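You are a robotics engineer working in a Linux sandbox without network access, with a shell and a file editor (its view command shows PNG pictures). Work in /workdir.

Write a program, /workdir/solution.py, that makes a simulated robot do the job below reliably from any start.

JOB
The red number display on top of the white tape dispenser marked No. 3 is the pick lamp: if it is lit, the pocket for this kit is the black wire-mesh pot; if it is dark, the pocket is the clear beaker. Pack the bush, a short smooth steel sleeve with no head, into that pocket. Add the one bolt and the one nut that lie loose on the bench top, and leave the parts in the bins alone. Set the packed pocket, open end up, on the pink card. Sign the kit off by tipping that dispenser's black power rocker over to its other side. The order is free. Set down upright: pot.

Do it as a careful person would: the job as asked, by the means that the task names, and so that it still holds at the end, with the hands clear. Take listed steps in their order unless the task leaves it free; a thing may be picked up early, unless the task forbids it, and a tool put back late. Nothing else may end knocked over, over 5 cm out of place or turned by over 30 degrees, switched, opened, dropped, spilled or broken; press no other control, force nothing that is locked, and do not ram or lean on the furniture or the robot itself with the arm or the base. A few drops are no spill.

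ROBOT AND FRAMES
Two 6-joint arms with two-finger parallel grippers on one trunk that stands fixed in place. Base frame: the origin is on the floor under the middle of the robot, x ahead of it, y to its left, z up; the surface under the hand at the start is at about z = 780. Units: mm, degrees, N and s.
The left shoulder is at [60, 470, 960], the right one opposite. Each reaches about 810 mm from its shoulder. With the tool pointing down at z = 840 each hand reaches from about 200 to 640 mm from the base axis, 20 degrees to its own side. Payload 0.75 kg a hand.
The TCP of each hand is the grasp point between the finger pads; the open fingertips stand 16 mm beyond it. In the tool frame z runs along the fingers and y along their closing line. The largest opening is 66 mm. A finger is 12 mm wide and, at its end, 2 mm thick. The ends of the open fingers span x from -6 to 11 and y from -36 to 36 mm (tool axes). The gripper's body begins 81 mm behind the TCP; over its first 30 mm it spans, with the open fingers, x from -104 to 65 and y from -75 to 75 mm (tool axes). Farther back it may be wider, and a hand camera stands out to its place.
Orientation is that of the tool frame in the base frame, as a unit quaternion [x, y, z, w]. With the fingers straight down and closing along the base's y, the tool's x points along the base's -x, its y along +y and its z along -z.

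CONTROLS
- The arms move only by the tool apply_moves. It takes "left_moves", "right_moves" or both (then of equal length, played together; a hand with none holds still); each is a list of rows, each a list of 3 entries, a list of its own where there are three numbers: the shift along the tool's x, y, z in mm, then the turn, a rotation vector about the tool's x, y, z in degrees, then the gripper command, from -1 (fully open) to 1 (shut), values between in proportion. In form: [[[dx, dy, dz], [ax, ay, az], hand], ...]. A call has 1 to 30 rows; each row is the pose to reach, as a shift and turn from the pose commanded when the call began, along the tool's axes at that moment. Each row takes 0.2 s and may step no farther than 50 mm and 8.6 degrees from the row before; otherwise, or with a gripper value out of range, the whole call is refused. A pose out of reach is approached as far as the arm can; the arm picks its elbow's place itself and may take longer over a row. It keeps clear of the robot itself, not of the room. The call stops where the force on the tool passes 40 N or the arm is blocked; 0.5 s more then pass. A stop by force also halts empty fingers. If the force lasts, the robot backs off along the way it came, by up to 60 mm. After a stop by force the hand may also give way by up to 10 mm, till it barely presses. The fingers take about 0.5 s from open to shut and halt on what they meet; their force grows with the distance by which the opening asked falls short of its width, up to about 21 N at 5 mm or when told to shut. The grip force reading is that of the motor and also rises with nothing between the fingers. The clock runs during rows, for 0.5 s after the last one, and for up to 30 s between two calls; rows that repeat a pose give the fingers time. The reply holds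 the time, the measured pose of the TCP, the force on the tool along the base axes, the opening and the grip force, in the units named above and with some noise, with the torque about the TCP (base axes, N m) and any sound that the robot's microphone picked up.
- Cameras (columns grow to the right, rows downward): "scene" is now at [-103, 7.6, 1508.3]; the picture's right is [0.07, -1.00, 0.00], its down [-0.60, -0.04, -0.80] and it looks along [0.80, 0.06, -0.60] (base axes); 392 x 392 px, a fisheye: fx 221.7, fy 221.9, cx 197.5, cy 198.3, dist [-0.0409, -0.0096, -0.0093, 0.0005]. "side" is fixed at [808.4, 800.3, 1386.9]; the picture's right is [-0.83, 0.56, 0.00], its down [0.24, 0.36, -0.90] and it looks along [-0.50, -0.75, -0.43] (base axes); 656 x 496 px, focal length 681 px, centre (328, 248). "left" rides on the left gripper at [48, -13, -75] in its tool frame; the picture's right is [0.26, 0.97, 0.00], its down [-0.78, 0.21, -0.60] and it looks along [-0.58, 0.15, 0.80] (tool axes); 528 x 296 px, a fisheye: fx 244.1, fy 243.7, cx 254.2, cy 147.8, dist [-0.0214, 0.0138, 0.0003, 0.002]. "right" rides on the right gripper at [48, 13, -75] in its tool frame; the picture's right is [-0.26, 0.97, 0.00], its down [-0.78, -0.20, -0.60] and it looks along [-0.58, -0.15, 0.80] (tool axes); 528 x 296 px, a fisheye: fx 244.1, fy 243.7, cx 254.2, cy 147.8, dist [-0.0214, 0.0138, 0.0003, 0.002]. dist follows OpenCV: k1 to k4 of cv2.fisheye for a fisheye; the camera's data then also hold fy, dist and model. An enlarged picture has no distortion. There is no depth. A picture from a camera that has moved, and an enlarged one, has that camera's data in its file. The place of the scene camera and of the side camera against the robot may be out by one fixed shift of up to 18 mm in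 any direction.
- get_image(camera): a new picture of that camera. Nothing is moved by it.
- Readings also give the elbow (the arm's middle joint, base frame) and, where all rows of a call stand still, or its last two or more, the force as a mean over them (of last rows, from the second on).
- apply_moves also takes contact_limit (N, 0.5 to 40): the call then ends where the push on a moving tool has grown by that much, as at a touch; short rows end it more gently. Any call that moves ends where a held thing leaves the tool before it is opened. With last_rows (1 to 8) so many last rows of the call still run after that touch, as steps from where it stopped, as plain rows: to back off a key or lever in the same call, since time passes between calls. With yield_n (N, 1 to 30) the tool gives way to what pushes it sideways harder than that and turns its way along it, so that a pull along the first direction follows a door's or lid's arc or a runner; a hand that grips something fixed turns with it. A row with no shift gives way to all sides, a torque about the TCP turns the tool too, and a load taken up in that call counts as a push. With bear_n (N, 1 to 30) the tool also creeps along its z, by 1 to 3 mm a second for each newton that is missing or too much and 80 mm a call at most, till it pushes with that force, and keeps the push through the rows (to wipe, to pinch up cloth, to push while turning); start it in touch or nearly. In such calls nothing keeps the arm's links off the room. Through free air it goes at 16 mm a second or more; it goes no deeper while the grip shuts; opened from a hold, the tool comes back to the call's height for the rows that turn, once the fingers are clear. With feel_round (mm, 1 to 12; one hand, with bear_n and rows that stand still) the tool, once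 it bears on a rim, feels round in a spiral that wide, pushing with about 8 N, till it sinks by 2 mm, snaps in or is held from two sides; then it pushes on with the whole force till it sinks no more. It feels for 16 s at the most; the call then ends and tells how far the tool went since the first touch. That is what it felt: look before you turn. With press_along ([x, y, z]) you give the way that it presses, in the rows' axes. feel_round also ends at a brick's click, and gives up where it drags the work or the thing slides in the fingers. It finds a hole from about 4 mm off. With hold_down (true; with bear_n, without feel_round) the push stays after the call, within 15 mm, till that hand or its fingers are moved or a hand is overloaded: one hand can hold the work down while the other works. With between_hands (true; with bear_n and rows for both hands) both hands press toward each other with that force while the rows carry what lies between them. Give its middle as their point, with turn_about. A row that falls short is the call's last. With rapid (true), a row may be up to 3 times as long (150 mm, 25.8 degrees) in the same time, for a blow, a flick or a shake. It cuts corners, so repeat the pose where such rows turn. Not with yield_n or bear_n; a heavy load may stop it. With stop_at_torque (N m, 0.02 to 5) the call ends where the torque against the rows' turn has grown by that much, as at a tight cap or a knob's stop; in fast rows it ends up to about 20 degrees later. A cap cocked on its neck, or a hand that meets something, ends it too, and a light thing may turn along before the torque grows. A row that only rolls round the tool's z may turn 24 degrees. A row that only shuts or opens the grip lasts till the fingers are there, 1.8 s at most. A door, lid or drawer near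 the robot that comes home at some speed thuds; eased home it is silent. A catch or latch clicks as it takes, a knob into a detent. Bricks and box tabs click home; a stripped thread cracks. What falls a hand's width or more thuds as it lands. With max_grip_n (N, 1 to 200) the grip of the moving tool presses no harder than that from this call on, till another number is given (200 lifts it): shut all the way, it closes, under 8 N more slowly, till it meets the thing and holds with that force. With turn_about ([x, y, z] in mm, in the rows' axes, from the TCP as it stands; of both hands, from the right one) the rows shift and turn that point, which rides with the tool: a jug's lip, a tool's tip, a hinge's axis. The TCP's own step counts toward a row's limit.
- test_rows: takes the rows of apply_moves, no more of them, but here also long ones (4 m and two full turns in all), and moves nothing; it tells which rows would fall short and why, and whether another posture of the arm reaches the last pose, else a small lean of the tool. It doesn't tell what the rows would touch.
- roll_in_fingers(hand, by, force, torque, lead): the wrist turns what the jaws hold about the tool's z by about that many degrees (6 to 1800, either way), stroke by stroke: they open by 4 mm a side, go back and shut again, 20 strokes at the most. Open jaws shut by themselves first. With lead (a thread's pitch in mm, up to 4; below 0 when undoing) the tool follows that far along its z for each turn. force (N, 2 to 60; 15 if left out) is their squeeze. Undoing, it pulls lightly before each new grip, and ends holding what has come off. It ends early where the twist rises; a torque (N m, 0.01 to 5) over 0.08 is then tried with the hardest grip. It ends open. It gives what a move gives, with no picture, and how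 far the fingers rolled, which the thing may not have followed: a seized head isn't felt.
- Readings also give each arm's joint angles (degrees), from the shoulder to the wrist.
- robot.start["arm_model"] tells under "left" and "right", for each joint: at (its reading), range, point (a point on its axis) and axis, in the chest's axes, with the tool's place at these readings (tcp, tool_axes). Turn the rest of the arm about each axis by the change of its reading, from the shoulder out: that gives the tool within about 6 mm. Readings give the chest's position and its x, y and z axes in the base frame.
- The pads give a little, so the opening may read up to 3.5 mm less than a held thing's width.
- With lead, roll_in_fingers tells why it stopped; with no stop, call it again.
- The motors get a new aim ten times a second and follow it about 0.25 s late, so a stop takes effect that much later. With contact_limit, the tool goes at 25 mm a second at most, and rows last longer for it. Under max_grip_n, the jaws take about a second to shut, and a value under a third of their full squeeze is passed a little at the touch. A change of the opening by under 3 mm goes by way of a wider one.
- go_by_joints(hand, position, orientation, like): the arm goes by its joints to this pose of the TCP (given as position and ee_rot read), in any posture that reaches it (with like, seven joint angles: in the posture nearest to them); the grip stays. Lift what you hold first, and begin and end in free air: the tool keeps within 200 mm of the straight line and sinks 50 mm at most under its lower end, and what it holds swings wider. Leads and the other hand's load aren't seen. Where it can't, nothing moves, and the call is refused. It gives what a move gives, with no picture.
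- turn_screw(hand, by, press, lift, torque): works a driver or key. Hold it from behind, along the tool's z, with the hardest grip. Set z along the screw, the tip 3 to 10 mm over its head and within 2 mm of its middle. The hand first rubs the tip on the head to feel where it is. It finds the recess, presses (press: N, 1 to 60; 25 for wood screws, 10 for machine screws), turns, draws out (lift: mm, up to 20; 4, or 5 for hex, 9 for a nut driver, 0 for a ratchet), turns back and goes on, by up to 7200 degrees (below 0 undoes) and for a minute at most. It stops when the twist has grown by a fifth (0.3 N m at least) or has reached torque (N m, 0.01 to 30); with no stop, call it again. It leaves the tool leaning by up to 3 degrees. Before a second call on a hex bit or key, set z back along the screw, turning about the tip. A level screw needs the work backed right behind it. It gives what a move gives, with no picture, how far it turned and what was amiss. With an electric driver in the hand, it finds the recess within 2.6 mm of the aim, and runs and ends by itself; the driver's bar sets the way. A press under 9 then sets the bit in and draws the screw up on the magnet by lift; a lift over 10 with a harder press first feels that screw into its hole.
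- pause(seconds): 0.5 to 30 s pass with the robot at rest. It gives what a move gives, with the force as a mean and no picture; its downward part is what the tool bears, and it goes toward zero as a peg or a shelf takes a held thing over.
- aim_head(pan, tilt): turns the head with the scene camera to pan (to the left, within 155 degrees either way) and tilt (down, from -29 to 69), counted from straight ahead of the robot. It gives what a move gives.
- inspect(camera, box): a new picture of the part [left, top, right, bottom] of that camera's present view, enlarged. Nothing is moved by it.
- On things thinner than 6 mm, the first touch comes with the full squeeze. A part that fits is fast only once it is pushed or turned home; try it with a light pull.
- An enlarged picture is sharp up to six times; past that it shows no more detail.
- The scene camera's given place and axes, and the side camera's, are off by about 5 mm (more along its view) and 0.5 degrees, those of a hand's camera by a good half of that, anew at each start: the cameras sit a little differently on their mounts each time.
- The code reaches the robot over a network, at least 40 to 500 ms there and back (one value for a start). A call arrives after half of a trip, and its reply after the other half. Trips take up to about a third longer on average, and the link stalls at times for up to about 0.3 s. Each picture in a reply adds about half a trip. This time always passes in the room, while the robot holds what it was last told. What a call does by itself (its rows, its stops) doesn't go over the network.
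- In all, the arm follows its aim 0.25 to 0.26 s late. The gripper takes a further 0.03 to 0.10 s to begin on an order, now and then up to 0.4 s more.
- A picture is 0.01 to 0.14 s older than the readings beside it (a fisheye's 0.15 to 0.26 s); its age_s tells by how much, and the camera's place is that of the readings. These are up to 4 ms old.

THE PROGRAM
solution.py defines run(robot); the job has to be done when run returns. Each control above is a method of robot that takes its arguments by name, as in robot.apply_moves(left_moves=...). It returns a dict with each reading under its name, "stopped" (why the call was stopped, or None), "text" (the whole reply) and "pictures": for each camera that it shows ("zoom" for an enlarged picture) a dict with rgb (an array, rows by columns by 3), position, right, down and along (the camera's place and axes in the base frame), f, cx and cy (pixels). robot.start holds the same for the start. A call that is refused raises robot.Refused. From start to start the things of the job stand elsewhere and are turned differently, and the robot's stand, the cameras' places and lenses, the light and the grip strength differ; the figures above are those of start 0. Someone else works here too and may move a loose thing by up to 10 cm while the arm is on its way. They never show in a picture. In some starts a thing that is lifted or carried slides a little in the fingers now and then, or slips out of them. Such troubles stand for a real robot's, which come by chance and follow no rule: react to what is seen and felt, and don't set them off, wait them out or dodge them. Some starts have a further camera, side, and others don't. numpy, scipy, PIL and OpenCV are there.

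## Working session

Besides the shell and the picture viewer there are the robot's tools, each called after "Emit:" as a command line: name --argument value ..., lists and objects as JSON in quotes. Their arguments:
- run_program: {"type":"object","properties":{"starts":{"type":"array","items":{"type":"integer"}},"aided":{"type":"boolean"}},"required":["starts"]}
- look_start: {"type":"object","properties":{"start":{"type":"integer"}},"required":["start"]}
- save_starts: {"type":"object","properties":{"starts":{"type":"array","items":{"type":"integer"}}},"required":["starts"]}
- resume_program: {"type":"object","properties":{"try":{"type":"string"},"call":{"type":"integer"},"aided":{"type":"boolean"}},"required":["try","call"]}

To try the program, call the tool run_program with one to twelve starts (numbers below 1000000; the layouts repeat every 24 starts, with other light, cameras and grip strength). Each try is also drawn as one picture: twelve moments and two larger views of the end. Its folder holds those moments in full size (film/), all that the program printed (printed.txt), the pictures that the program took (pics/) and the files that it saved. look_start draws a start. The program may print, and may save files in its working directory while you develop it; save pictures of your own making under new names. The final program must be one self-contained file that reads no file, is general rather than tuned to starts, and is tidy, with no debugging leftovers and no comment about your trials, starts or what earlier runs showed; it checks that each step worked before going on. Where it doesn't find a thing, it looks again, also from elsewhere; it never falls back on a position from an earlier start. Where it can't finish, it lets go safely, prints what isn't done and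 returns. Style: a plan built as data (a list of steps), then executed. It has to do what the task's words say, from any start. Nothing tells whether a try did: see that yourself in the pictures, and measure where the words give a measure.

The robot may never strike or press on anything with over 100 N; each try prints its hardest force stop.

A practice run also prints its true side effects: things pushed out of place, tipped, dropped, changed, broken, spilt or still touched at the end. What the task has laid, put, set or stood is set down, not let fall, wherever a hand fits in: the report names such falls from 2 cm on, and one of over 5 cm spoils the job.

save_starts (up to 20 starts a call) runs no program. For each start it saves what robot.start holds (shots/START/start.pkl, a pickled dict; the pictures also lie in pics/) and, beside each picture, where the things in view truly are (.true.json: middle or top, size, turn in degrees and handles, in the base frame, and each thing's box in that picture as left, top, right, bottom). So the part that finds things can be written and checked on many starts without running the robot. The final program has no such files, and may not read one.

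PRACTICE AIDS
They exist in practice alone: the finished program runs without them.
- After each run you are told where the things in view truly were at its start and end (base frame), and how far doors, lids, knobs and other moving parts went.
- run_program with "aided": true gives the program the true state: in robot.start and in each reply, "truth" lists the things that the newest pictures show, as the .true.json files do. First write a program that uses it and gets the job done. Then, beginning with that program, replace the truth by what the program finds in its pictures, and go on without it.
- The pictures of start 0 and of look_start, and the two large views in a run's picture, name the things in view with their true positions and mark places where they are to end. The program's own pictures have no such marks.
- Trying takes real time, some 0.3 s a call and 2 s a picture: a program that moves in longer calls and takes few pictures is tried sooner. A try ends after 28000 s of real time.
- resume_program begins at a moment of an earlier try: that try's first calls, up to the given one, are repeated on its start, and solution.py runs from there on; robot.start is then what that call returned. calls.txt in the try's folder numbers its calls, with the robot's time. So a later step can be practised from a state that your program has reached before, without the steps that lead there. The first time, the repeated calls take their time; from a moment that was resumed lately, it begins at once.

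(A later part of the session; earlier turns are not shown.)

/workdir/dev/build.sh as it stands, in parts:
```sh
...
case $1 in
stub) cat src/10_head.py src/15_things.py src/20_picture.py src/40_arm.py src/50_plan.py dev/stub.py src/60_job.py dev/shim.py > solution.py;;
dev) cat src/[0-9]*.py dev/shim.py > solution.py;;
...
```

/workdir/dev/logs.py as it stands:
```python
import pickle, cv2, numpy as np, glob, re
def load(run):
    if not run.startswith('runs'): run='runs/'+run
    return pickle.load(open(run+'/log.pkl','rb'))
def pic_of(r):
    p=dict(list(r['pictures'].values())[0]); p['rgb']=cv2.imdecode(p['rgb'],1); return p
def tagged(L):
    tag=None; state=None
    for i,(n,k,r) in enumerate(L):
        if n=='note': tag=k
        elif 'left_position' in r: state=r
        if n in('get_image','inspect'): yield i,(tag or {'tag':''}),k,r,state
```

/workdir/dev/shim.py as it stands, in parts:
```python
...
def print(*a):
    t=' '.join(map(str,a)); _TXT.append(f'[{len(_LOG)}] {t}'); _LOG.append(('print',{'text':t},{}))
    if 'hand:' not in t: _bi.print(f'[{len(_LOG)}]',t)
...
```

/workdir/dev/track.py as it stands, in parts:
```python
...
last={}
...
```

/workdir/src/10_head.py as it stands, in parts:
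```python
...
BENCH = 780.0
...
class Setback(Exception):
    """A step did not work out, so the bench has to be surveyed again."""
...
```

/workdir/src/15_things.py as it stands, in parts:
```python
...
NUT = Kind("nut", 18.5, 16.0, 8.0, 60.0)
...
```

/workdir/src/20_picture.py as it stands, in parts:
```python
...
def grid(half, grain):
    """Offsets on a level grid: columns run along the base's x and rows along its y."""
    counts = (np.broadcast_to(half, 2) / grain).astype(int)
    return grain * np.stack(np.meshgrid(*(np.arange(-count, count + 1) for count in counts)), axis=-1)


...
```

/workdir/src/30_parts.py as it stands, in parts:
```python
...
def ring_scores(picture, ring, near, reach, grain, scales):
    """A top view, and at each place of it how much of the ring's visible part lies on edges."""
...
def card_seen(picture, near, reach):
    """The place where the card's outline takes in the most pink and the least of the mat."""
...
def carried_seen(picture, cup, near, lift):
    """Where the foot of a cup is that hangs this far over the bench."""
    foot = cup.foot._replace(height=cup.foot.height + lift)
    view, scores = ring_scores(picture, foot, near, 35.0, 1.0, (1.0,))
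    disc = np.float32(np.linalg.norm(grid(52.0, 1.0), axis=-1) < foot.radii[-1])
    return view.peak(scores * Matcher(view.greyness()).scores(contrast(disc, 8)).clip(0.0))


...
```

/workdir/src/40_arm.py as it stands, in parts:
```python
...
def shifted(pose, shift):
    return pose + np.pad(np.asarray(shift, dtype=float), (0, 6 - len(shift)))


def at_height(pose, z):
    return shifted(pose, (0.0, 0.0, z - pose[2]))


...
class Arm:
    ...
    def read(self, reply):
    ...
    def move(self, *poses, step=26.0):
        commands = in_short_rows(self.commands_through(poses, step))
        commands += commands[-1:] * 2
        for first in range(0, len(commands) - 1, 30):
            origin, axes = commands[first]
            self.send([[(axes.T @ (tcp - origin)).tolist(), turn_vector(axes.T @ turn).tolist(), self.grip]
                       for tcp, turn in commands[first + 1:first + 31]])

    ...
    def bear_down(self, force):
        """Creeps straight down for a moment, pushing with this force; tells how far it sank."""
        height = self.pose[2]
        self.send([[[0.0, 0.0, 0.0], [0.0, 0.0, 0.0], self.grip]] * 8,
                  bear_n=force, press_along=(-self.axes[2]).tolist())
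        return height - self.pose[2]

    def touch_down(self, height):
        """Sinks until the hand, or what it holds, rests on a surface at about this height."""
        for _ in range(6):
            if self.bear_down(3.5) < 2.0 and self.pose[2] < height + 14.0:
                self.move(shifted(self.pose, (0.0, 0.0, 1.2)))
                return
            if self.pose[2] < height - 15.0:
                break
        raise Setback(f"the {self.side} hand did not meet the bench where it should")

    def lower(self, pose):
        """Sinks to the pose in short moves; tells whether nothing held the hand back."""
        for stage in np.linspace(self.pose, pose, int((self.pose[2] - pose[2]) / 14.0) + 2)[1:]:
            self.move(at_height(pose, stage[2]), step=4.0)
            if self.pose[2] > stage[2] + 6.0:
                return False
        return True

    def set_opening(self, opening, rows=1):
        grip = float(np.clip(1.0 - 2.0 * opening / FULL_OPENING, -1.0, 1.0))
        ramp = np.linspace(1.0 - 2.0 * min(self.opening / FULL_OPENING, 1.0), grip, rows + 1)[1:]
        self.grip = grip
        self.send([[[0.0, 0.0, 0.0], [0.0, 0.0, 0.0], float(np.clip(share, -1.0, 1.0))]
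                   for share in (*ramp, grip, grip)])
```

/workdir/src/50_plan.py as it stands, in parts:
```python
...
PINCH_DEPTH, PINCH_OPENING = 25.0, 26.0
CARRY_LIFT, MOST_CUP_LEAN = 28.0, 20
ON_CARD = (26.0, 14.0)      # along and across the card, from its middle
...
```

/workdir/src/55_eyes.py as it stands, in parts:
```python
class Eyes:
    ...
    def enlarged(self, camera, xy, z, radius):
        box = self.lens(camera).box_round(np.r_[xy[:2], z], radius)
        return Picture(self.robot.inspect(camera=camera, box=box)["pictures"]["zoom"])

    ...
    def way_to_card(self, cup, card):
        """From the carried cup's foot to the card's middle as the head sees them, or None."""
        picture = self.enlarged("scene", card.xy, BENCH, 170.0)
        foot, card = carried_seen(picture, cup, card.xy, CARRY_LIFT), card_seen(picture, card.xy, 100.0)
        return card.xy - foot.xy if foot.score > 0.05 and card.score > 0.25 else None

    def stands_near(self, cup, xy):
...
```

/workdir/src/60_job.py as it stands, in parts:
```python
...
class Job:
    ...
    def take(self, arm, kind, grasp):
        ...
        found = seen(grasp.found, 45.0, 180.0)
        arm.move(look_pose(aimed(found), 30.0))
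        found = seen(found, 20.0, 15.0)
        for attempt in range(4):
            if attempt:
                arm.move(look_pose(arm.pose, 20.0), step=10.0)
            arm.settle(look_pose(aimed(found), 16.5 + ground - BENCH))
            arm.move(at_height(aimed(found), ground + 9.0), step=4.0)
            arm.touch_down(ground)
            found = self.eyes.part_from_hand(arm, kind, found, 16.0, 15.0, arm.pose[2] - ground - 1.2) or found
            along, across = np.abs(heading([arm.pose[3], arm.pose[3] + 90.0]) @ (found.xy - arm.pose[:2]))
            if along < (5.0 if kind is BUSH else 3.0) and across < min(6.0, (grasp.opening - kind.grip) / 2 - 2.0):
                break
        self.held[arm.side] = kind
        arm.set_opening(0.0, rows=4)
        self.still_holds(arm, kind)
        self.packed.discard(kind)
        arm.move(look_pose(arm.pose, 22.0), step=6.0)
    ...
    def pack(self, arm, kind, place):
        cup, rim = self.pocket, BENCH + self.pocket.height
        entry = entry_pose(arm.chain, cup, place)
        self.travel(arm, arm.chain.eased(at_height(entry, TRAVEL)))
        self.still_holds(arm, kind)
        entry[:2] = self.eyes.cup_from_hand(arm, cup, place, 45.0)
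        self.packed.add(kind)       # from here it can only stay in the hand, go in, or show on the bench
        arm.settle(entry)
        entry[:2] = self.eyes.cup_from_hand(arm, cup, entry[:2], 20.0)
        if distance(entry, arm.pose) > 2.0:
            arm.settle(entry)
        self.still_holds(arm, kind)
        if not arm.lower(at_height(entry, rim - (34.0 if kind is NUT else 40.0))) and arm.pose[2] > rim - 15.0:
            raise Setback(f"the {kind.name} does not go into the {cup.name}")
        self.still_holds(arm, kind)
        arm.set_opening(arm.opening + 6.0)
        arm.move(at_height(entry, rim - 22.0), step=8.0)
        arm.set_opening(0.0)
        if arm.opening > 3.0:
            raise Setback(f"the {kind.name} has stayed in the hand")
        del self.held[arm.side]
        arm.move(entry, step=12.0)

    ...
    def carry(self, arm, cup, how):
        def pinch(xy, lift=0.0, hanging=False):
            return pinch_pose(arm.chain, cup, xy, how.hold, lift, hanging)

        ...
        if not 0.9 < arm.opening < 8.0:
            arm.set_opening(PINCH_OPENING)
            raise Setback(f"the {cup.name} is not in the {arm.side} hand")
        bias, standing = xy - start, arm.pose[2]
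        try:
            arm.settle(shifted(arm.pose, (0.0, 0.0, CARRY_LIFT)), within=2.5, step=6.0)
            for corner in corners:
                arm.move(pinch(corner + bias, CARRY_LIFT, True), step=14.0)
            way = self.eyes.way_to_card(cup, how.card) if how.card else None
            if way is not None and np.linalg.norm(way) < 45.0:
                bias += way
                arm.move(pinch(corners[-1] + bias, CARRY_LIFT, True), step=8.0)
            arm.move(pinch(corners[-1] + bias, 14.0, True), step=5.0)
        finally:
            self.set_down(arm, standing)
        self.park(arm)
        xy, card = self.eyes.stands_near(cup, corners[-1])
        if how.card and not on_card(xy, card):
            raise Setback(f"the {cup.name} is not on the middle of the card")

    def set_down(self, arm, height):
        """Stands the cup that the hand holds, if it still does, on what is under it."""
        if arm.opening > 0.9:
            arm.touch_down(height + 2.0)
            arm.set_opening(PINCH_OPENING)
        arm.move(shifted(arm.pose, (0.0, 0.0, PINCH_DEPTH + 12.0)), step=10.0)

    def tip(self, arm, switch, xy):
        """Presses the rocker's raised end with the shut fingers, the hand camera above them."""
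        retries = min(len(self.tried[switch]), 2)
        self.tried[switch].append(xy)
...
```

View /workdir/view/a.png

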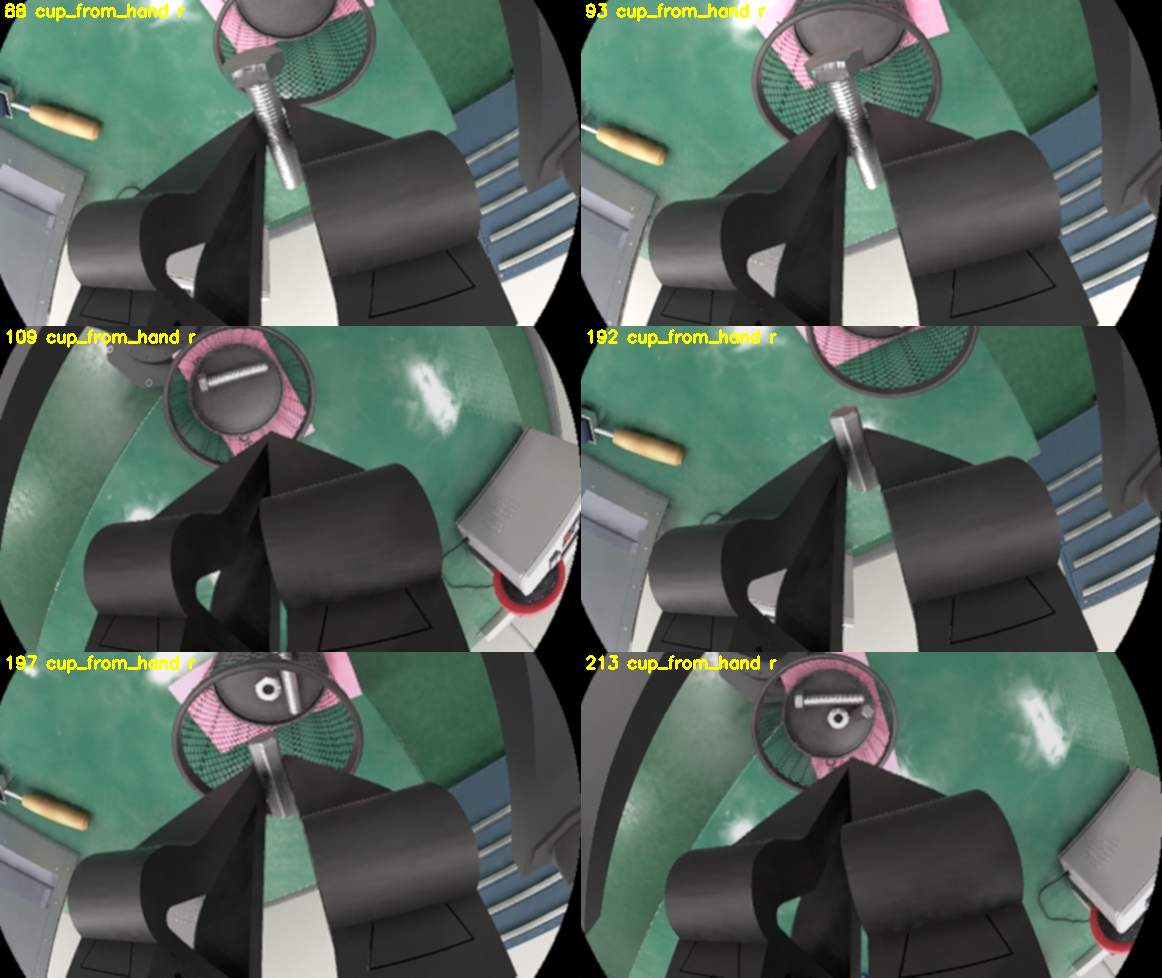

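```bash
cd /workdir; python3 dev/takes.py 018_start53,018_start56,018_start57,018_start58,018_start72,017_start49,017_start50,017_start54 | cut -c1-170; sed -n '/^def ring_scores/,/^def cup_seen/p' src/30_parts.py; cat src/25_match.py; sed -n '/^def rocker_seen/,$p' src/32_panel.py
```

```text
== 018_start53
63 r bolt yaw19 lean[0 0] | z780 [ 3.  -1.4] s0.5 o8.4 o8.4 o8.4
115 r nut yaw-53 lean[0 0] | z781 [2.2 1.9] s0.37 o15.2 o15.2 o15.2
167 r bush yaw-38 lean[0 0] | z780 [1.4 2.7] s0.4 o8.4 o8.4 o8.4
== 018_start56
59 r bush yaw92 lean[0 0] | z780 [ 0.7 -0.6] s0.65 o8.3 o8.3 o8.3
111 r bolt yaw63 lean[  0 -14] | z784 [-0.6  1.2] s0.34 o8.4 o8.4 o0.0
     setback: the right arm was stopped: stopped in row 6 (right hand): the
182 r bolt yaw129 lean[0 0] | z779 [1.1 0.8] s0.64 o8.5 o8.5 o8.5
235 r nut yaw-84 lean[-16   8] | z782 [-1.2 -3.1] s0.4 o15.3 o15.3 o15.3
     setback: the left arm was stopped: stopped in row 8 (left hand): the h
     setback: the left hand did not meet the bench where it should
== 018_start57
26 r nut
     setback: the nut is not where it was seen
50 r bush yaw-54 lean[0 0] | z780 [2.  2.8] s0.38 o8.5 o8.5 o8.5
102 r bolt yaw129 lean[0 1] | z781 [-0.2 -5.6] s0.48 o8.3 o8.3 o8.3
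155 r nut yaw41 lean[-1  0] | z781 [ 2.9 -4.1] s0.43 o15.3 o15.3 o15.3
== 018_start58
27 r nut yaw76 lean[0 0] | z780 [ 0.6 -0.5] s0.66 o15.7 o15.7 o15.7
79 l bolt yaw-109 lean[0 0] | z780 [ 1.5 -0.8] s0.51 o8.5 o8.5 o8.5
132 r bush yaw-23 lean[0 0] | z781 [1.8 0.5] s0.64 o8.5 o8.5 o8.5
== 018_start72
26 r bush
     setback: the bush is not where it was seen
50 r bush yaw-11 lean[0 0] | z781 [1.9 0.1] s0.36 o9.9 o9.9 o9.9
103 r nut yaw-71 lean[0 0] | z781 [-1.5  1.4] s0.61 o15.4 o15.4 o15.4
156 r bolt yaw5 lean[ 0 -1] | z780 [0.8 3.4] s0.47 o8.9 o8.9 o8.9
== 017_start49
     setback: the pot is not where it was seen
78 r bolt yaw-91 lean[0 0] | z784 [-1.9  4.1] s0.38 o8.4 o8.4 o8.4
132 r nut yaw41 lean[10  1] | z785 [-5.9 -1.3] s0.64 | z785 [-1.9  0.4] s0.61 o15.5 o0.0
     setback: the right arm was stopped: stopped in row 6 (right hand): the
175 r bush yaw85 lean[-18  -2] | z781 [-5.9  2.8] s0.36 | z782 [-1.2 -1. ] s0.39 o8.7 o8.7 o8.7
239 r nut yaw36 lean[10  0] | z785 [-3.8  1.2] s0.63 | z786 [-5.  -1.3] s0.64 | z784 [-3.3 -0.3] s0.63 | z784 [-0.1  0.8] s0.63 o15.5 o15.5 o15.5
== 017_start50
26 r nut yaw41 lean[0 0] | z780 [1.7 0. ] s0.54 o15.3 o15.3 o15.2
77 r bolt yaw73 lean[0 0] | z780 [-1.4  1.9] s0.39 o8.1 o8.1 o8.1
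131 r bush yaw-20 lean[10  0] | z783 [-3.5 -1.8] s0.24 o8.3 o8.3 o8.3
== 017_start54
62 l bolt yaw1 lean[ 1 -8] | z786 [-3.1  5.1] s0.42 | z789 [-1.4  2.1] s0.44 o8.6 o8.6 o8.6
123 l nut yaw-32 lean[18 -8] | z789 [-7.4  2.2] s0.6 | z789 [-1.   2.1] s0.57 o15.0 o15.0 o15.0
186 l bush yaw-69 lean[40  3] | z791 [-7.7  0.8] s0.31 | z792 [-6.7 -1.8] s0.32 | z791 [4.4 1.2] s0.34 o8.4 o8.4 o8.4
def ring_scores(picture, ring, near, reach, grain, scales):
    """A top view, and at each place of it how much of the ring's visible part lies on edges."""
    half = 52.0
    view = TopView(picture, near, np.add(reach, half), BENCH + ring.height, grain)
    away = np.linalg.norm(grid(half, grain), axis=-1)

    def kernels_at(_, scale):
        return outline(*(np.clip((scale * radius - away) / grain + 0.5, 0.0, 1.0) for radius in ring.radii))

    band = np.abs(away - ring.radii[-1]) < 2.0
    visible = Matcher(view.seen).scores(band / band.sum()).clip(0.45)
    return view, Matcher(*view.edges()).best_turns(kernels_at, [0.0], scales)[0].clip(0.0) / visible


def cup_seen(picture, cup, near, reach):


class Matcher:
    """Slides kernels over as many channels and adds up what they measure."""

    def __init__(self, *channels):
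        self.shape = np.array(channels[0].shape)
        self.padded = [fft.next_fast_len(int(side), real=True) for side in self.shape]
        self.spectra = fft.rfft2(np.float32(channels), self.padded)

    def scores(self, *kernels):
        """The score at each place; it is 0 where the kernels would reach beyond the channels."""
        spectrum = (self.spectra * fft.rfft2(np.float32(kernels), self.padded).conj()).sum(axis=0)
        rows, columns = self.shape - len(kernels[0]) + 1
        return np.pad(fft.irfft2(spectrum, self.padded)[:rows, :columns], len(kernels[0]) // 2)

    def best_turns(self, kernels_at, yaws, scales=(1.0,)):
        """At each place the best score among these turns and scales, and the turn that gives it."""
        best, best_yaw = np.full(self.shape, -np.inf), np.zeros(self.shape)
        for yaw, scale in product(yaws, scales):
            scores = self.scores(*kernels_at(yaw, scale))
            best_yaw[scores > best] = yaw
            best = np.maximum(best, scores)
        return best, best_yaw


def outline(*stencils, weight=1.0):
    """The two kernels that measure how much of the stencils' outlines lies on edges."""
    kernels = np.zeros((3, *stencils[0].shape), np.float32)
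    for stencil in stencils:
        dy, dx = np.gradient(cv2.GaussianBlur(stencil, (0, 0), 0.5))
        strength = np.hypot(dx, dy) + 1e-6
        kernels += [(dx * dx - dy * dy) / strength, 2.0 * dx * dy / strength, strength]
    return weight * kernels[:2] / (weight * kernels[2]).sum()


def grown(stencil, pixels):
    return np.maximum(stencil, ndimage.distance_transform_edt(stencil < 0.5) <= pixels)


def contrast(stencil, pixels):
    """The kernel that measures the stencil's inside against a band round it."""
    band = grown(stencil, pixels) - stencil
    return stencil / stencil.sum() - band / band.sum()


def prism(radius, corners, low, high, phase=0.0):
    ring = radius * heading(phase + np.arange(corners) * 360.0 / corners)
    return np.vstack([np.c_[ring, np.full(corners, z)] for z in (low, high)])


def lying(points, height):
    """An upright solid, laid along x with its axis at this height over the bench."""
    return points[:, ::-1] + (0.0, 0.0, BENCH + height)


def slab(xs, ys, z):
    return np.array([(x, y, z) for x in xs for y in ys], dtype=float)


def turned(solids, yaw):
    turn = Rotation.from_euler("z", yaw, degrees=True).as_matrix()
    return [points @ turn.T for points in solids]
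def rocker_seen(picture, near, reach, scales):
    """The middle of the rocker's top and a score, by its marks O and I and by the panel's end.

    Their size in the picture tells how far off they are.
    """
    top, half = near[2], 30.0
    view = TopView(picture, near, reach + half, top, 0.35)
    matcher = Matcher(whiteness(view))
    shapes = [*(prism(radius, 20, top, top) - (0.0, 5.25, 0.0) for radius in (3.0, 1.8)),
              slab((-0.75, 0.75), (2.3, 8.2), top), slab((-8.0, 8.0), (-9.5, 9.5), top),
              slab((-16.3, 16.3), (-60.0, 15.2), top + PANEL_TOP - ROCKER.top)]

    def kernels_at(yaw, scale):
        outer, inner, stroke, face, panel = (view.stencil([shape], half, scale) for shape in turned(shapes, yaw))
        marks = outer - inner + stroke
        return [0.3 * (marks / marks.sum() - face / face.sum()) - 0.2 * contrast(panel, 8)]

    yaws = view.peak(*matcher.best_turns(kernels_at, PANEL_TURNS[::2], scales[::3])).yaw + np.array([-2.0, 0.0, 2.0])
    finds = {scale: view.peak(*matcher.best_turns(kernels_at, yaws, [scale])) for scale in scales}
    scale = max(finds, key=lambda scale: finds[scale].score)
    return picture.position + (np.r_[finds[scale].xy, top] - picture.position) / scale, finds[scale].score
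```

```bash
cd /workdir; cat src/20_picture.py; sed -n '1,/^def ring_scores/p' src/30_parts.py; sed -n '/^def card_seen/,$p' src/30_parts.py
```

```text
# ---------------------------------------------------------------------------- pictures

FAINT = 8.0         # grey levels per pixel at which an edge counts half


class Picture:
    """A camera's picture with its place and lens; clear marks the pixels that show the room."""

    def __init__(self, data):
        self.rgb = data["rgb"]
        self.position = np.array(data["position"])
        self.axes = np.array([data["right"], data["down"], data["along"]]).T
        self.focal = np.array([data["f"], data.get("fy", data["f"])])
        self.centre = np.array([data["cx"], data["cy"]])
        self.dist = data.get("dist") if data.get("model") == "fisheye" else None
        self.size = np.array(self.rgb.shape[1::-1])
        self.clear = np.ones(self.rgb.shape[:2], np.uint8)

    def project(self, points):
        local = (np.asarray(points) - self.position) @ self.axes
        across, depth = local[..., :2], local[..., 2:]
        if self.dist is None:
            return self.centre + self.focal * across / np.maximum(depth, 1.0)
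        off_axis = np.linalg.norm(across, axis=-1, keepdims=True) + 1e-9
        angle = np.arctan2(off_axis, depth)
        bent = angle * np.polyval([*self.dist[::-1], 1.0], np.minimum(angle * angle, 2.5))
        return self.centre + self.focal * across * bent / off_axis

    def box_round(self, point, radius):
        """The square of the picture that holds a ball of this radius round the point."""
        half = self.focal[0] * radius / np.linalg.norm(point - self.position)
        half = min(half, self.size.min() / 2 - 1)
        middle = np.clip(self.project(point), half, self.size - 1 - half)
        return [int(round(edge)) for edge in np.r_[middle - half, middle + half]]

    def hide(self, points):
        """Marks the convex solid with these corners as being in the way."""
        cv2.fillConvexPoly(self.clear, cv2.convexHull(self.project(points).astype(np.int32)), 0)


def joined(pictures):
    """One picture out of enlarged parts of the same camera's view."""
    focal = np.median([picture.focal[0] for picture in pictures])
    spans = np.array([[(edge - picture.centre) * focal / picture.focal for edge in (0, picture.size)]
                      for picture in pictures])
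    centre = -spans[:, 0].min(axis=0)
    size = tuple(int(side) for side in spans[:, 1].max(axis=0) + centre)
    total = np.zeros((size[1], size[0], 4), np.float32)
    for picture, (low, _) in zip(pictures, spans):
        weight = np.outer(*(np.bartlett(side) for side in picture.size[::-1]))[..., None]
        layers = np.dstack([picture.rgb * weight, weight]).astype(np.float32)
        total += cv2.warpAffine(layers, np.c_[np.diag(focal / picture.focal), low + centre], size)
    right, down, along = pictures[0].axes.T
    whole = Picture({"rgb": total[..., :3] / (total[..., 3:] + 1e-9), "position": pictures[0].position,
                     "right": right, "down": down, "along": along,
                     "f": focal, "cx": centre[0], "cy": centre[1]})
    whole.clear = (total[..., 3] > 1e-4).astype(np.uint8)
    return whole


def green_share(rgb):
    return (rgb[..., 1] - rgb[..., 0]) / (rgb[..., 1] + rgb[..., 0] + 20.0)


def grid(half, grain):
    """Offsets on a level grid: columns run along the base's x and rows along its y."""
    counts = (np.broadcast_to(half, 2) / grain).astype(int)
    return grain * np.stack(np.meshgrid(*(np.arange(-count, count + 1) for count in counts)), axis=-1)


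class TopView:
    """A picture as it would look from straight above if all that it shows lay at one height."""

    def __init__(self, picture, centre, half, height, grain):
        self.centre, self.height, self.grain = np.array(centre[:2], dtype=float), height, grain
        self.eye = picture.position - np.r_[self.centre, height]
        self.offsets = grid(half, grain)
        self.places = self.centre + self.offsets
        pixels = picture.project(np.dstack([self.places, np.full(self.places.shape[:2], height)]))
        pixels = pixels.astype(np.float32)
        spacing = picture.focal[0] * grain / np.linalg.norm(self.eye)
        smooth = cv2.GaussianBlur(picture.rgb.astype(np.float32), (0, 0), max(0.45 * spacing, 0.3))
        self.rgb = cv2.remap(smooth, pixels, None, cv2.INTER_LINEAR, borderMode=cv2.BORDER_REPLICATE)
        self.soft = cv2.GaussianBlur(self.rgb, (0, 0), 0.7)
        clear = cv2.remap(picture.clear, pixels, None, cv2.INTER_NEAREST)
        self.seen = cv2.erode(clear, np.ones((5, 5))).astype(np.float32)
        self.mat = max(np.percentile(green_share(smooth[::4, ::4]), 80), 0.12)

    def greenness(self):
        """About 1 on the bench's mat, 0 on grey things and below 0 on pink ones."""
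        return green_share(self.soft) / self.mat

    def greyness(self):
        greenness = self.greenness()
        return self.seen * np.clip(np.minimum(1.0 - greenness, 1.2 + 3.0 * greenness), 0.0, 1.0)

    def gradients(self):
        dx, dy = (cv2.Sobel(self.soft, -1, order, 1 - order, scale=0.125) for order in (1, 0))
        return [self.seen * (a * b).mean(axis=2) for a, b in ((dx, dx), (dy, dy), (dx, dy))]

    def edges(self):
        """Two channels that hold each edge's direction, as a doubled angle, and its strength."""
        xx, yy, xy = self.gradients()
        strength = np.sqrt(xx + yy) + 1e-3
        scale = strength * (cv2.dilate(strength, np.ones((3, 3))) + FAINT)
        return (xx - yy) / scale, 2.0 * xy / scale

    def stencil(self, solids, half, scale=1.0):
        """How convex solids that stand at the view's centre cover the view, out to half mm."""
        size, fine = 2 * int(half / self.grain) + 1, 4
        canvas = np.zeros((size * fine, size * fine), np.uint8)
        for corners in solids:
            rays = corners - (0.0, 0.0, self.height) - self.eye
            flat = self.eye[:2] - rays[:, :2] * self.eye[2] / rays[:, 2:]
            spots = np.round(8 * (fine * (scale * flat / self.grain + size / 2) - 0.5)).astype(np.int32)
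            cv2.fillConvexPoly(canvas, cv2.convexHull(spots), 255, shift=3)
        return cv2.resize(canvas, (size, size), interpolation=cv2.INTER_AREA).astype(np.float32) / 255.0

    def peak(self, scores, yaws=0.0):
        """The best place of a map of scores."""
        spot = np.unravel_index(scores.argmax(), scores.shape)
        return Found(self.places[spot], float(np.broadcast_to(yaws, scores.shape)[spot]), float(scores[spot]))


# ---------------------------------------------------------------------------- finding things

# Each part as convex solids: its body, the faces that shine, and its hole.
Shape = namedtuple("Shape", "body bright hole")
SHANK = np.vstack([lying(prism(4.7, 12, -22.0, -22.0), 8.3), lying(prism(4.7, 12, 28.5, 28.5), 4.8)])
SLEEVE = lying(prism(5.5, 12, -16.0, 16.0), 5.5)
SHAPES = {
    BOLT: Shape([SHANK, lying(prism(9.6, 6, -28.5, -22.0, 30.0), 8.5)],
                [SHANK, slab((-28.5, -21.5), (-4.8, 4.8), BENCH + 16.8)], []),
    BUSH: Shape([SLEEVE], [SLEEVE], []),
    NUT: Shape([prism(9.2, 6, BENCH, BENCH + 7.5)], [prism(9.2, 6, BENCH + 7.5, BENCH + 7.5)],
               [prism(4.6, 16, BENCH + 8.0, BENCH + 8.0)]),
}
PART_MARGIN = 16.0
SURE_PART, SURE = 0.33, {CARD: 0.3, POT: 0.28, BEAKER: 0.23}
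SCALES = np.arange(0.88, 1.21, 0.02)


def part_scores(picture, kind, near, reach, grain, yaws, scales):
    """A top view, and at each place of it how well the part's outline fits there, and how turned."""
    half = kind.length / 2 + PART_MARGIN
    view = TopView(picture, near, np.add(reach, half), BENCH + 5.0, grain)
    weight = 1.0 + 3.5 * np.minimum(2.0 * np.linalg.norm(grid(half, grain), axis=-1) / kind.length, 1.0) ** 4

    def kernels_at(yaw, scale):
        body, bright, hole = (view.stencil(turned(solids, yaw), half, scale) for solids in SHAPES[kind])
        return *outline(body, bright, hole, weight=weight), 0.3 * contrast(bright, 3.0 / grain)

    return view, *Matcher(*view.edges(), view.greyness()).best_turns(kernels_at, yaws, scales)


def refined_part(picture, kind, rough, scales):
    """The part's exact place. The score is cut where edges run on beyond its outline."""
    yaws = rough.yaw + np.linspace(-1.0, 1.0, 5) * 160.0 / kind.length
    view, scores, yaws = part_scores(picture, kind, rough.xy, 4.0, 0.7, yaws, scales)
    found = view.peak(scores, yaws)
    half = kind.length / 2 + PART_MARGIN
    view = TopView(picture, found.xy, half, BENCH + 5.0, 0.7)
    body = view.stencil(turned(SHAPES[kind].body, found.yaw), half, max(scales))
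    energy = sum(view.gradients()[:2])
    own, close, wide = ((energy * grown(body, width / view.grain)).sum() for width in (1.5, 3.0, 13.0))
    return found._replace(score=found.score * own / (own + wide - close + 1e-6))


def parts_seen(picture, kind, near, reach, yaw=0.0, turn=180.0, scales=(1.0,)):
    """The likeliest places of a part within reach of near and turned from yaw by up to turn."""
    step = 280.0 / kind.length
    steps = int(min(turn, kind.period / 2) / step)
    yaws = yaw + step * np.arange(-steps, steps + 1)
    view, scores, yaws = part_scores(picture, kind, near, reach, 1.0, yaws, scales[::2])
    finds = []
    for _ in range(3):
        rough = view.peak(scores, yaws)
        if rough.score > 0.15:
            finds.append(refined_part(picture, kind, rough, scales))
        scores[np.linalg.norm(view.places - rough.xy, axis=-1) < 8.0] = 0.0
    return finds


def ring_scores(picture, ring, near, reach, grain, scales):
def card_seen(picture, near, reach):
    """The place where the card's outline takes in the most pink and the least of the mat."""
    half = np.hypot(*CARD.size) / 2 + 10.0
    view = TopView(picture, near, np.add(reach, half), BENCH + 1.0, 2.0)
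    greenness, (red, green, blue) = view.greenness(), cv2.split(view.soft)
    pink = (greenness < -0.1) & (blue > green) & (green > 0.55 * red) & (red > 0.7 * np.median(green))
    card = slab(*np.outer(CARD.size, (-0.5, 0.5)), view.height)

    def kernels_at(yaw, _):
        inside = view.stencil(turned([card], yaw), half)
        band = grown(inside, 4) - inside
        return (inside - band) / inside.sum(), (0.3 * band - inside) / inside.sum()

    matcher = Matcher(pink * view.seen, (greenness > 0.6) * view.seen)
    return view.peak(*matcher.best_turns(kernels_at, np.arange(0.0, 180.0, 4.0)))


def loose_parts(finds, things):
    """The best find of each kind that is neither in a cup nor a piece of a better find."""
    parts, taken = {}, [post for cup in CUPS if cup in things for post in posts_of(cup, things[cup])]
    for kind, found in sorted(finds, key=lambda find: -find[1].score):
        posts = posts_of(kind, found)
        free = all(distance(mine.xy, other.xy) > other.radius + 1.0 for mine in posts for other in taken)
        if kind not in parts and found.score > SURE_PART and free:
            parts[kind] = found
            taken += posts
    return parts


def things_seen(picture, spots, reach, known, mirages, scales=(1.0,)):
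    """The known things and those in reach of the spots; mirages are finds that proved false."""
    middle, half = np.mean(spots, axis=0), np.ptp(spots, axis=0) / 2 + reach
    finds = {CARD: card_seen(picture, middle, half), **{cup: cup_seen(picture, cup, middle, half) for cup in CUPS}}
    things = {**known, **{thing: found for thing, found in finds.items() if found.score > SURE[thing]}}
    finds = [(kind, found) for kind in KINDS for spot in spots
             for found in parts_seen(picture, kind, spot, reach, scales=scales)
             if all(distance(found.xy, xy) > 12.0 for other, xy in mirages if other is kind)]
    return {**things, **loose_parts(finds, things)}


def front_seen(picture):
    """How far ahead the bench's mat begins."""
    view = TopView(picture, (250.0, -100.0), (110.0, 200.0), BENCH, 2.0)
    bare = np.percentile(view.greenness(), 70, axis=0) < 0.4
    return float(view.places[0, bare, 0].max(initial=140.0)) + 12.0


def carried_seen(picture, cup, near, lift):
    """Where the foot of a cup is that hangs this far over the bench."""
    foot = cup.foot._replace(height=cup.foot.height + lift)
    view, scores = ring_scores(picture, foot, near, 35.0, 1.0, (1.0,))
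    disc = np.float32(np.linalg.norm(grid(52.0, 1.0), axis=-1) < foot.radii[-1])
    return view.peak(scores * Matcher(view.greyness()).scores(contrast(disc, 8)).clip(0.0))


def steel_seen(picture, cup, mouth):
    """The area of the cup's floor that is taken up by things with edges."""
    view, scores = ring_scores(picture, cup.foot, mouth, 14.0, 0.8, SCALES[::2])
    floor = np.linalg.norm(view.places - view.peak(scores).xy, axis=-1) < cup.foot.radii[-1] - 8.0
    edges = floor & (np.sqrt(sum(view.gradients()[:2])) > 0.07 * np.median(view.soft[floor]))
    filled = cv2.morphologyEx(np.uint8(edges), cv2.MORPH_CLOSE, cv2.getStructuringElement(cv2.MORPH_ELLIPSE, (9, 9)))
    return float(filled.sum() * view.grain ** 2)
```

```bash
cd /workdir; cat > dev/packs.py <<'E'
import sys,re,glob,ast; sys.path.insert(0,'dev')
import numpy as np
for f in sorted(glob.glob('runs/%s/trace.txt'%sys.argv[1])):
    out=[];cur=None
    for l in open(f):
        m=re.match(r'\[(\d+)\] (\w+) hand: (\w+) the (\w+)',l)
        if m:
            cur=[m[2][0],m[3],m[4],[]]
            if m[3] in('pack','carry'): out.append(cur)
        m=re.match(r'\s+\[\d+\] cup_from_hand (.*)',l)
        if m and cur: cur[3].append(ast.literal_eval(m[1]))
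    s=f.split('/')[1]+': '; last=None
    for side,act,thing,p in out:
        if act=='carry' or len(p)<2: s+=' |%s| '%act; last=None; continue
        if last and last[0]==side:
            d=np.array(p[1])-last[1]; sh=np.array([60,470 if side=='l' else -470]); u=(p[1]-sh); r=np.linalg.norm(u); u=u/r
            s+=' ->(%.0f,%.0f) '%(d@u,d@[-u[1],u[0]])
        s+=side+':'+thing+'@%.0f'%np.linalg.norm(np.array(p[1])-[60,470 if side=='l' else -470]); last=(side,np.array(p[1]))
    print(s)
E
python3 dev/packs.py '01[5-8]_*'; ls runs | tr '\n' ' '; cat dev/track.py
```

```text
015_start51:  |carry| r:nut@513 ->(-1,-3) r:bolt@512 ->(-2,-0) r:bush@510 |carry| 
015_start52: r:bush@442 ->(2,-1) r:nut@443 ->(-3,1) r:bolt@440 |carry| 
015_start55:  |carry| r:nut@505 ->(-9,5) r:bush@497l:bolt@532 |carry| 
016_start49:  |carry| r:bolt@537 ->(-4,8) r:bush@532
016_start50: r:nut@472 ->(-3,-0) r:bolt@469
016_start54:  |carry| l:bolt@336 ->(-1,-1) l:nut@335
017_start49:  |carry|  |carry| r:bolt@535 ->(-2,5) r:bush@533 ->(-3,6) r:nut@531 |carry| 
017_start50: r:nut@472 ->(2,-1) r:bolt@474 ->(-5,-1) r:bush@469 |carry| 
017_start54:  |carry| l:bolt@341 ->(1,-0) l:nut@342 ->(-1,-2) l:bush@341
017_start72: r:bush@512 ->(-3,-3) r:nut@510 ->(-0,-4) r:bolt@510 |carry| 
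018_start53:  |carry| r:bolt@555 ->(-10,5) r:nut@545 ->(-10,5) r:bush@534
018_start56:  |carry| r:bush@543 ->(-2,-2) r:bolt@541 ->(-6,-5) r:nut@534 |carry|  |carry|  |carry| 
018_start57: r:bush@503 ->(-2,0) r:bolt@502 ->(-5,6) r:nut@497 |carry| 
018_start58: r:nut@488l:bolt@565r:bush@493 |carry| 
018_start72: r:bush@515 ->(-1,-3) r:nut@515 ->(-4,-1) r:bolt@511 |carry| 
003_start0 004_start11 004_start3 004_start9 005_start3 006_start9 007_start24 007_start25 007_start26 008_start26 009_start25 009_start27 010_start25 010_start26 010_start27 011_start25 011_start33 012_start28 012_start29 012_start30 012_start31 012_start32 012_start34 013_start35 013_start36 013_start37 013_start38 013_start39 013_start40 013_start42 013_start43 013_start44 013_start45 013_start46 013_start47 014_start48 014_start64 015_start49 015_start50 015_start51 015_start52 015_start53 015_start54 015_start55 015_start72 016_start49 016_start50 016_start54 017_start49 017_start50 017_start54 017_start72 018_start53 018_start56 018_start57 018_start58 018_start72 import sys; sys.path.insert(0,'dev')
from logs import *
last={}
for i,t,k,r,s in tagged(load(sys.argv[1])):
    out=[]
    for x in r['truth']:
        if re.search(sys.argv[2],x['name']):
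            v=(*x['centre'],x.get('yaw'),x.get('tilt'))
            if last.get(x['name'])!=v: out.append((x['name'][-5:],*map(int,v))); last[x['name']]=v
    if out: print(i,t['tag'],*out)
```

```bash
cd /workdir; python3 - <<'E'
import sys,glob; sys.path.insert(0,'dev')
from logs import *
from scipy.spatial.transform import Rotation as R
# stalls in free air?
n=0;bad=0
for d in sorted(glob.glob('runs/01[3-8]_*')):
    try: L=load(d[5:])
    except Exception as e: continue
    z={}; seq=[]
    for i,(nm,k,r) in enumerate(L):
        if nm=='apply_moves':
            s='left' if 'left_moves' in k else 'right'
            h=(r[s+'_position']+R.from_quat(r[s+'_ee_rot']).as_matrix()@[3,0,16])[2]
            if 'bear_n' in k and h<920:
                seq.append(z[s]-h)
            else:
                if seq:
                    n+=1
                    if any(a<2 and b>=2 for a,b in zip(seq,seq[1:])) or seq[0]<2 or len(seq)>3: print(d,i,np.round(seq,1))
                seq=[]
            z[s]=h
print(n)
E
```

```text
runs/013_start36 229 [1.2]
runs/013_start39 192 [1.1]
runs/013_start40 162 [1.5]
runs/013_start42 125 [2.]
runs/013_start44 46 [0.3]
runs/013_start45 165 [-0.]
runs/013_start46 162 [-0.]
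runs/013_start47 175 [0.1]
runs/016_start54 226 [0.9]
runs/016_start54 260 [1.5]
runs/018_start56 384 [-0.   0.   0.   0.   0.   0.1]
runs/018_start58 212 [0.]
192
```

```bash
cd /workdir; python3 - <<'E'
import re
def sub(f,a,b):
    s=open(f).read(); assert s.count(a)==1,(f,a,s.count(a)); open(f,'w').write(s.replace(a,b))
sub('src/40_arm.py','''        """Sinks until the hand, or what it holds, rests on a surface at about this height."""
        for _ in range(6):
            if self.bear_down(3.5) < 2.0 and self.pose[2] < height + 14.0:
                self.move(shifted(self.pose, (0.0, 0.0, 1.2)))
                return
            if self.pose[2] < height - 15.0:
                break
        raise Setback(f"the {self.side} hand did not meet the bench where it should")
''','''        """Sinks until the hand, or what it holds, rests; tells whether it does at about this height."""
        stalls = 0
        for _ in range(8):
            stalls = stalls + 1 if self.bear_down(3.5) < 2.0 else 0
            if stalls > (self.pose[2] > height + 14.0) or self.pose[2] < height - 15.0:
                break
        self.move(shifted(self.pose, (0.0, 0.0, 1.2)))
        return abs(self.pose[2] - height) < 15.0
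''')
sub('src/60_job.py','''            arm.touch_down(ground)
''','''            if not arm.touch_down(ground):
                raise Setback(f"the {arm.side} hand did not meet the bench where it should")
''')
sub('src/60_job.py','''        if not arm.lower(at_height(entry, rim - (34.0 if kind is NUT else 40.0))) and arm.pose[2] > rim - 15.0:
''','''        inside = shifted(at_height(entry, rim - (27.0 if kind is NUT else 32.0)), 0.25 * entry[4:])
        if not arm.lower(inside) and arm.pose[2] > rim - 15.0:
''')
sub('src/60_job.py','''        arm.move(at_height(entry, rim - 22.0), step=8.0)
''','''        arm.move(at_height(inside, rim - 18.0), step=8.0)
''')
sub('src/60_job.py','''            way = self.eyes.way_to_card(cup, how.card) if how.card else None
            if way is not None and np.linalg.norm(way) < 45.0:
                bias += way
                arm.move(pinch(corners[-1] + bias, CARRY_LIFT, True), step=8.0)
            arm.move(pinch(corners[-1] + bias, 14.0, True), step=5.0)
        finally:
''','''            if how.card:
                arm.touch_down(standing)
                way = self.eyes.way_to_card(cup, how.card)
                if 6.0 < np.linalg.norm(way) < 45.0:
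                    arm.move(shifted(arm.pose, (0.0, 0.0, 18.0)), shifted(arm.pose, (*way, 18.0)), step=6.0)
        finally:
''')
sub('src/60_job.py','''        if arm.opening > 0.9:
            arm.touch_down(height + 2.0)
            arm.set_opening(PINCH_OPENING)
        arm.move(shifted(arm.pose, (0.0, 0.0, PINCH_DEPTH + 12.0)), step=10.0)
''','''        try:
            if arm.opening > 0.9:
                arm.touch_down(height)
        finally:
            if arm.opening > 0.9:
                arm.set_opening(PINCH_OPENING)
            arm.move(shifted(arm.pose, (0.0, 0.0, PINCH_DEPTH + 12.0)), step=10.0)
''')
sub('src/55_eyes.py','''        """From the carried cup's foot to the card's middle as the head sees them, or None."""
        picture = self.enlarged("scene", card.xy, BENCH, 170.0)
        foot, card = carried_seen(picture, cup, card.xy, CARRY_LIFT), card_seen(picture, card.xy, 100.0)
        return card.xy - foot.xy if foot.score > 0.05 and card.score > 0.25 else None
''','''        """From the cup's foot to the card's middle; no way at all unless the head sees both."""
        picture = self.enlarged("scene", card.xy, BENCH, 170.0)
        foot, card = foot_seen(picture, cup, card.xy), card_seen(picture, card.xy, 100.0)
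        return (card.xy - foot.xy) * (foot.score > 0.05 and card.score > 0.25)
''')
sub('src/30_parts.py','''def carried_seen(picture, cup, near, lift):
    """Where the foot of a cup is that hangs this far over the bench."""
    foot = cup.foot._replace(height=cup.foot.height + lift)
    view, scores = ring_scores(picture, foot, near, 35.0, 1.0, (1.0,))
    disc = np.float32(np.linalg.norm(grid(52.0, 1.0), axis=-1) < foot.radii[-1])
''','''def foot_seen(picture, cup, near):
    """Where a cup stands whose rim is hidden by the hand that holds it."""
    view, scores = ring_scores(picture, cup.foot, near, 35.0, 1.0, (1.0,))
    disc = np.float32(np.linalg.norm(grid(52.0, 1.0), axis=-1) < cup.foot.radii[-1])
''')
sub('src/50_plan.py','CARRY_LIFT, MOST_CUP_LEAN = 28.0, 20','CARRY_LIFT, MOST_CUP_LEAN = 36.0, 20')
sub('dev/shim.py','carried_seen','foot_seen')
E
dev/build.sh dev
```

```text
1439 solution.py
```

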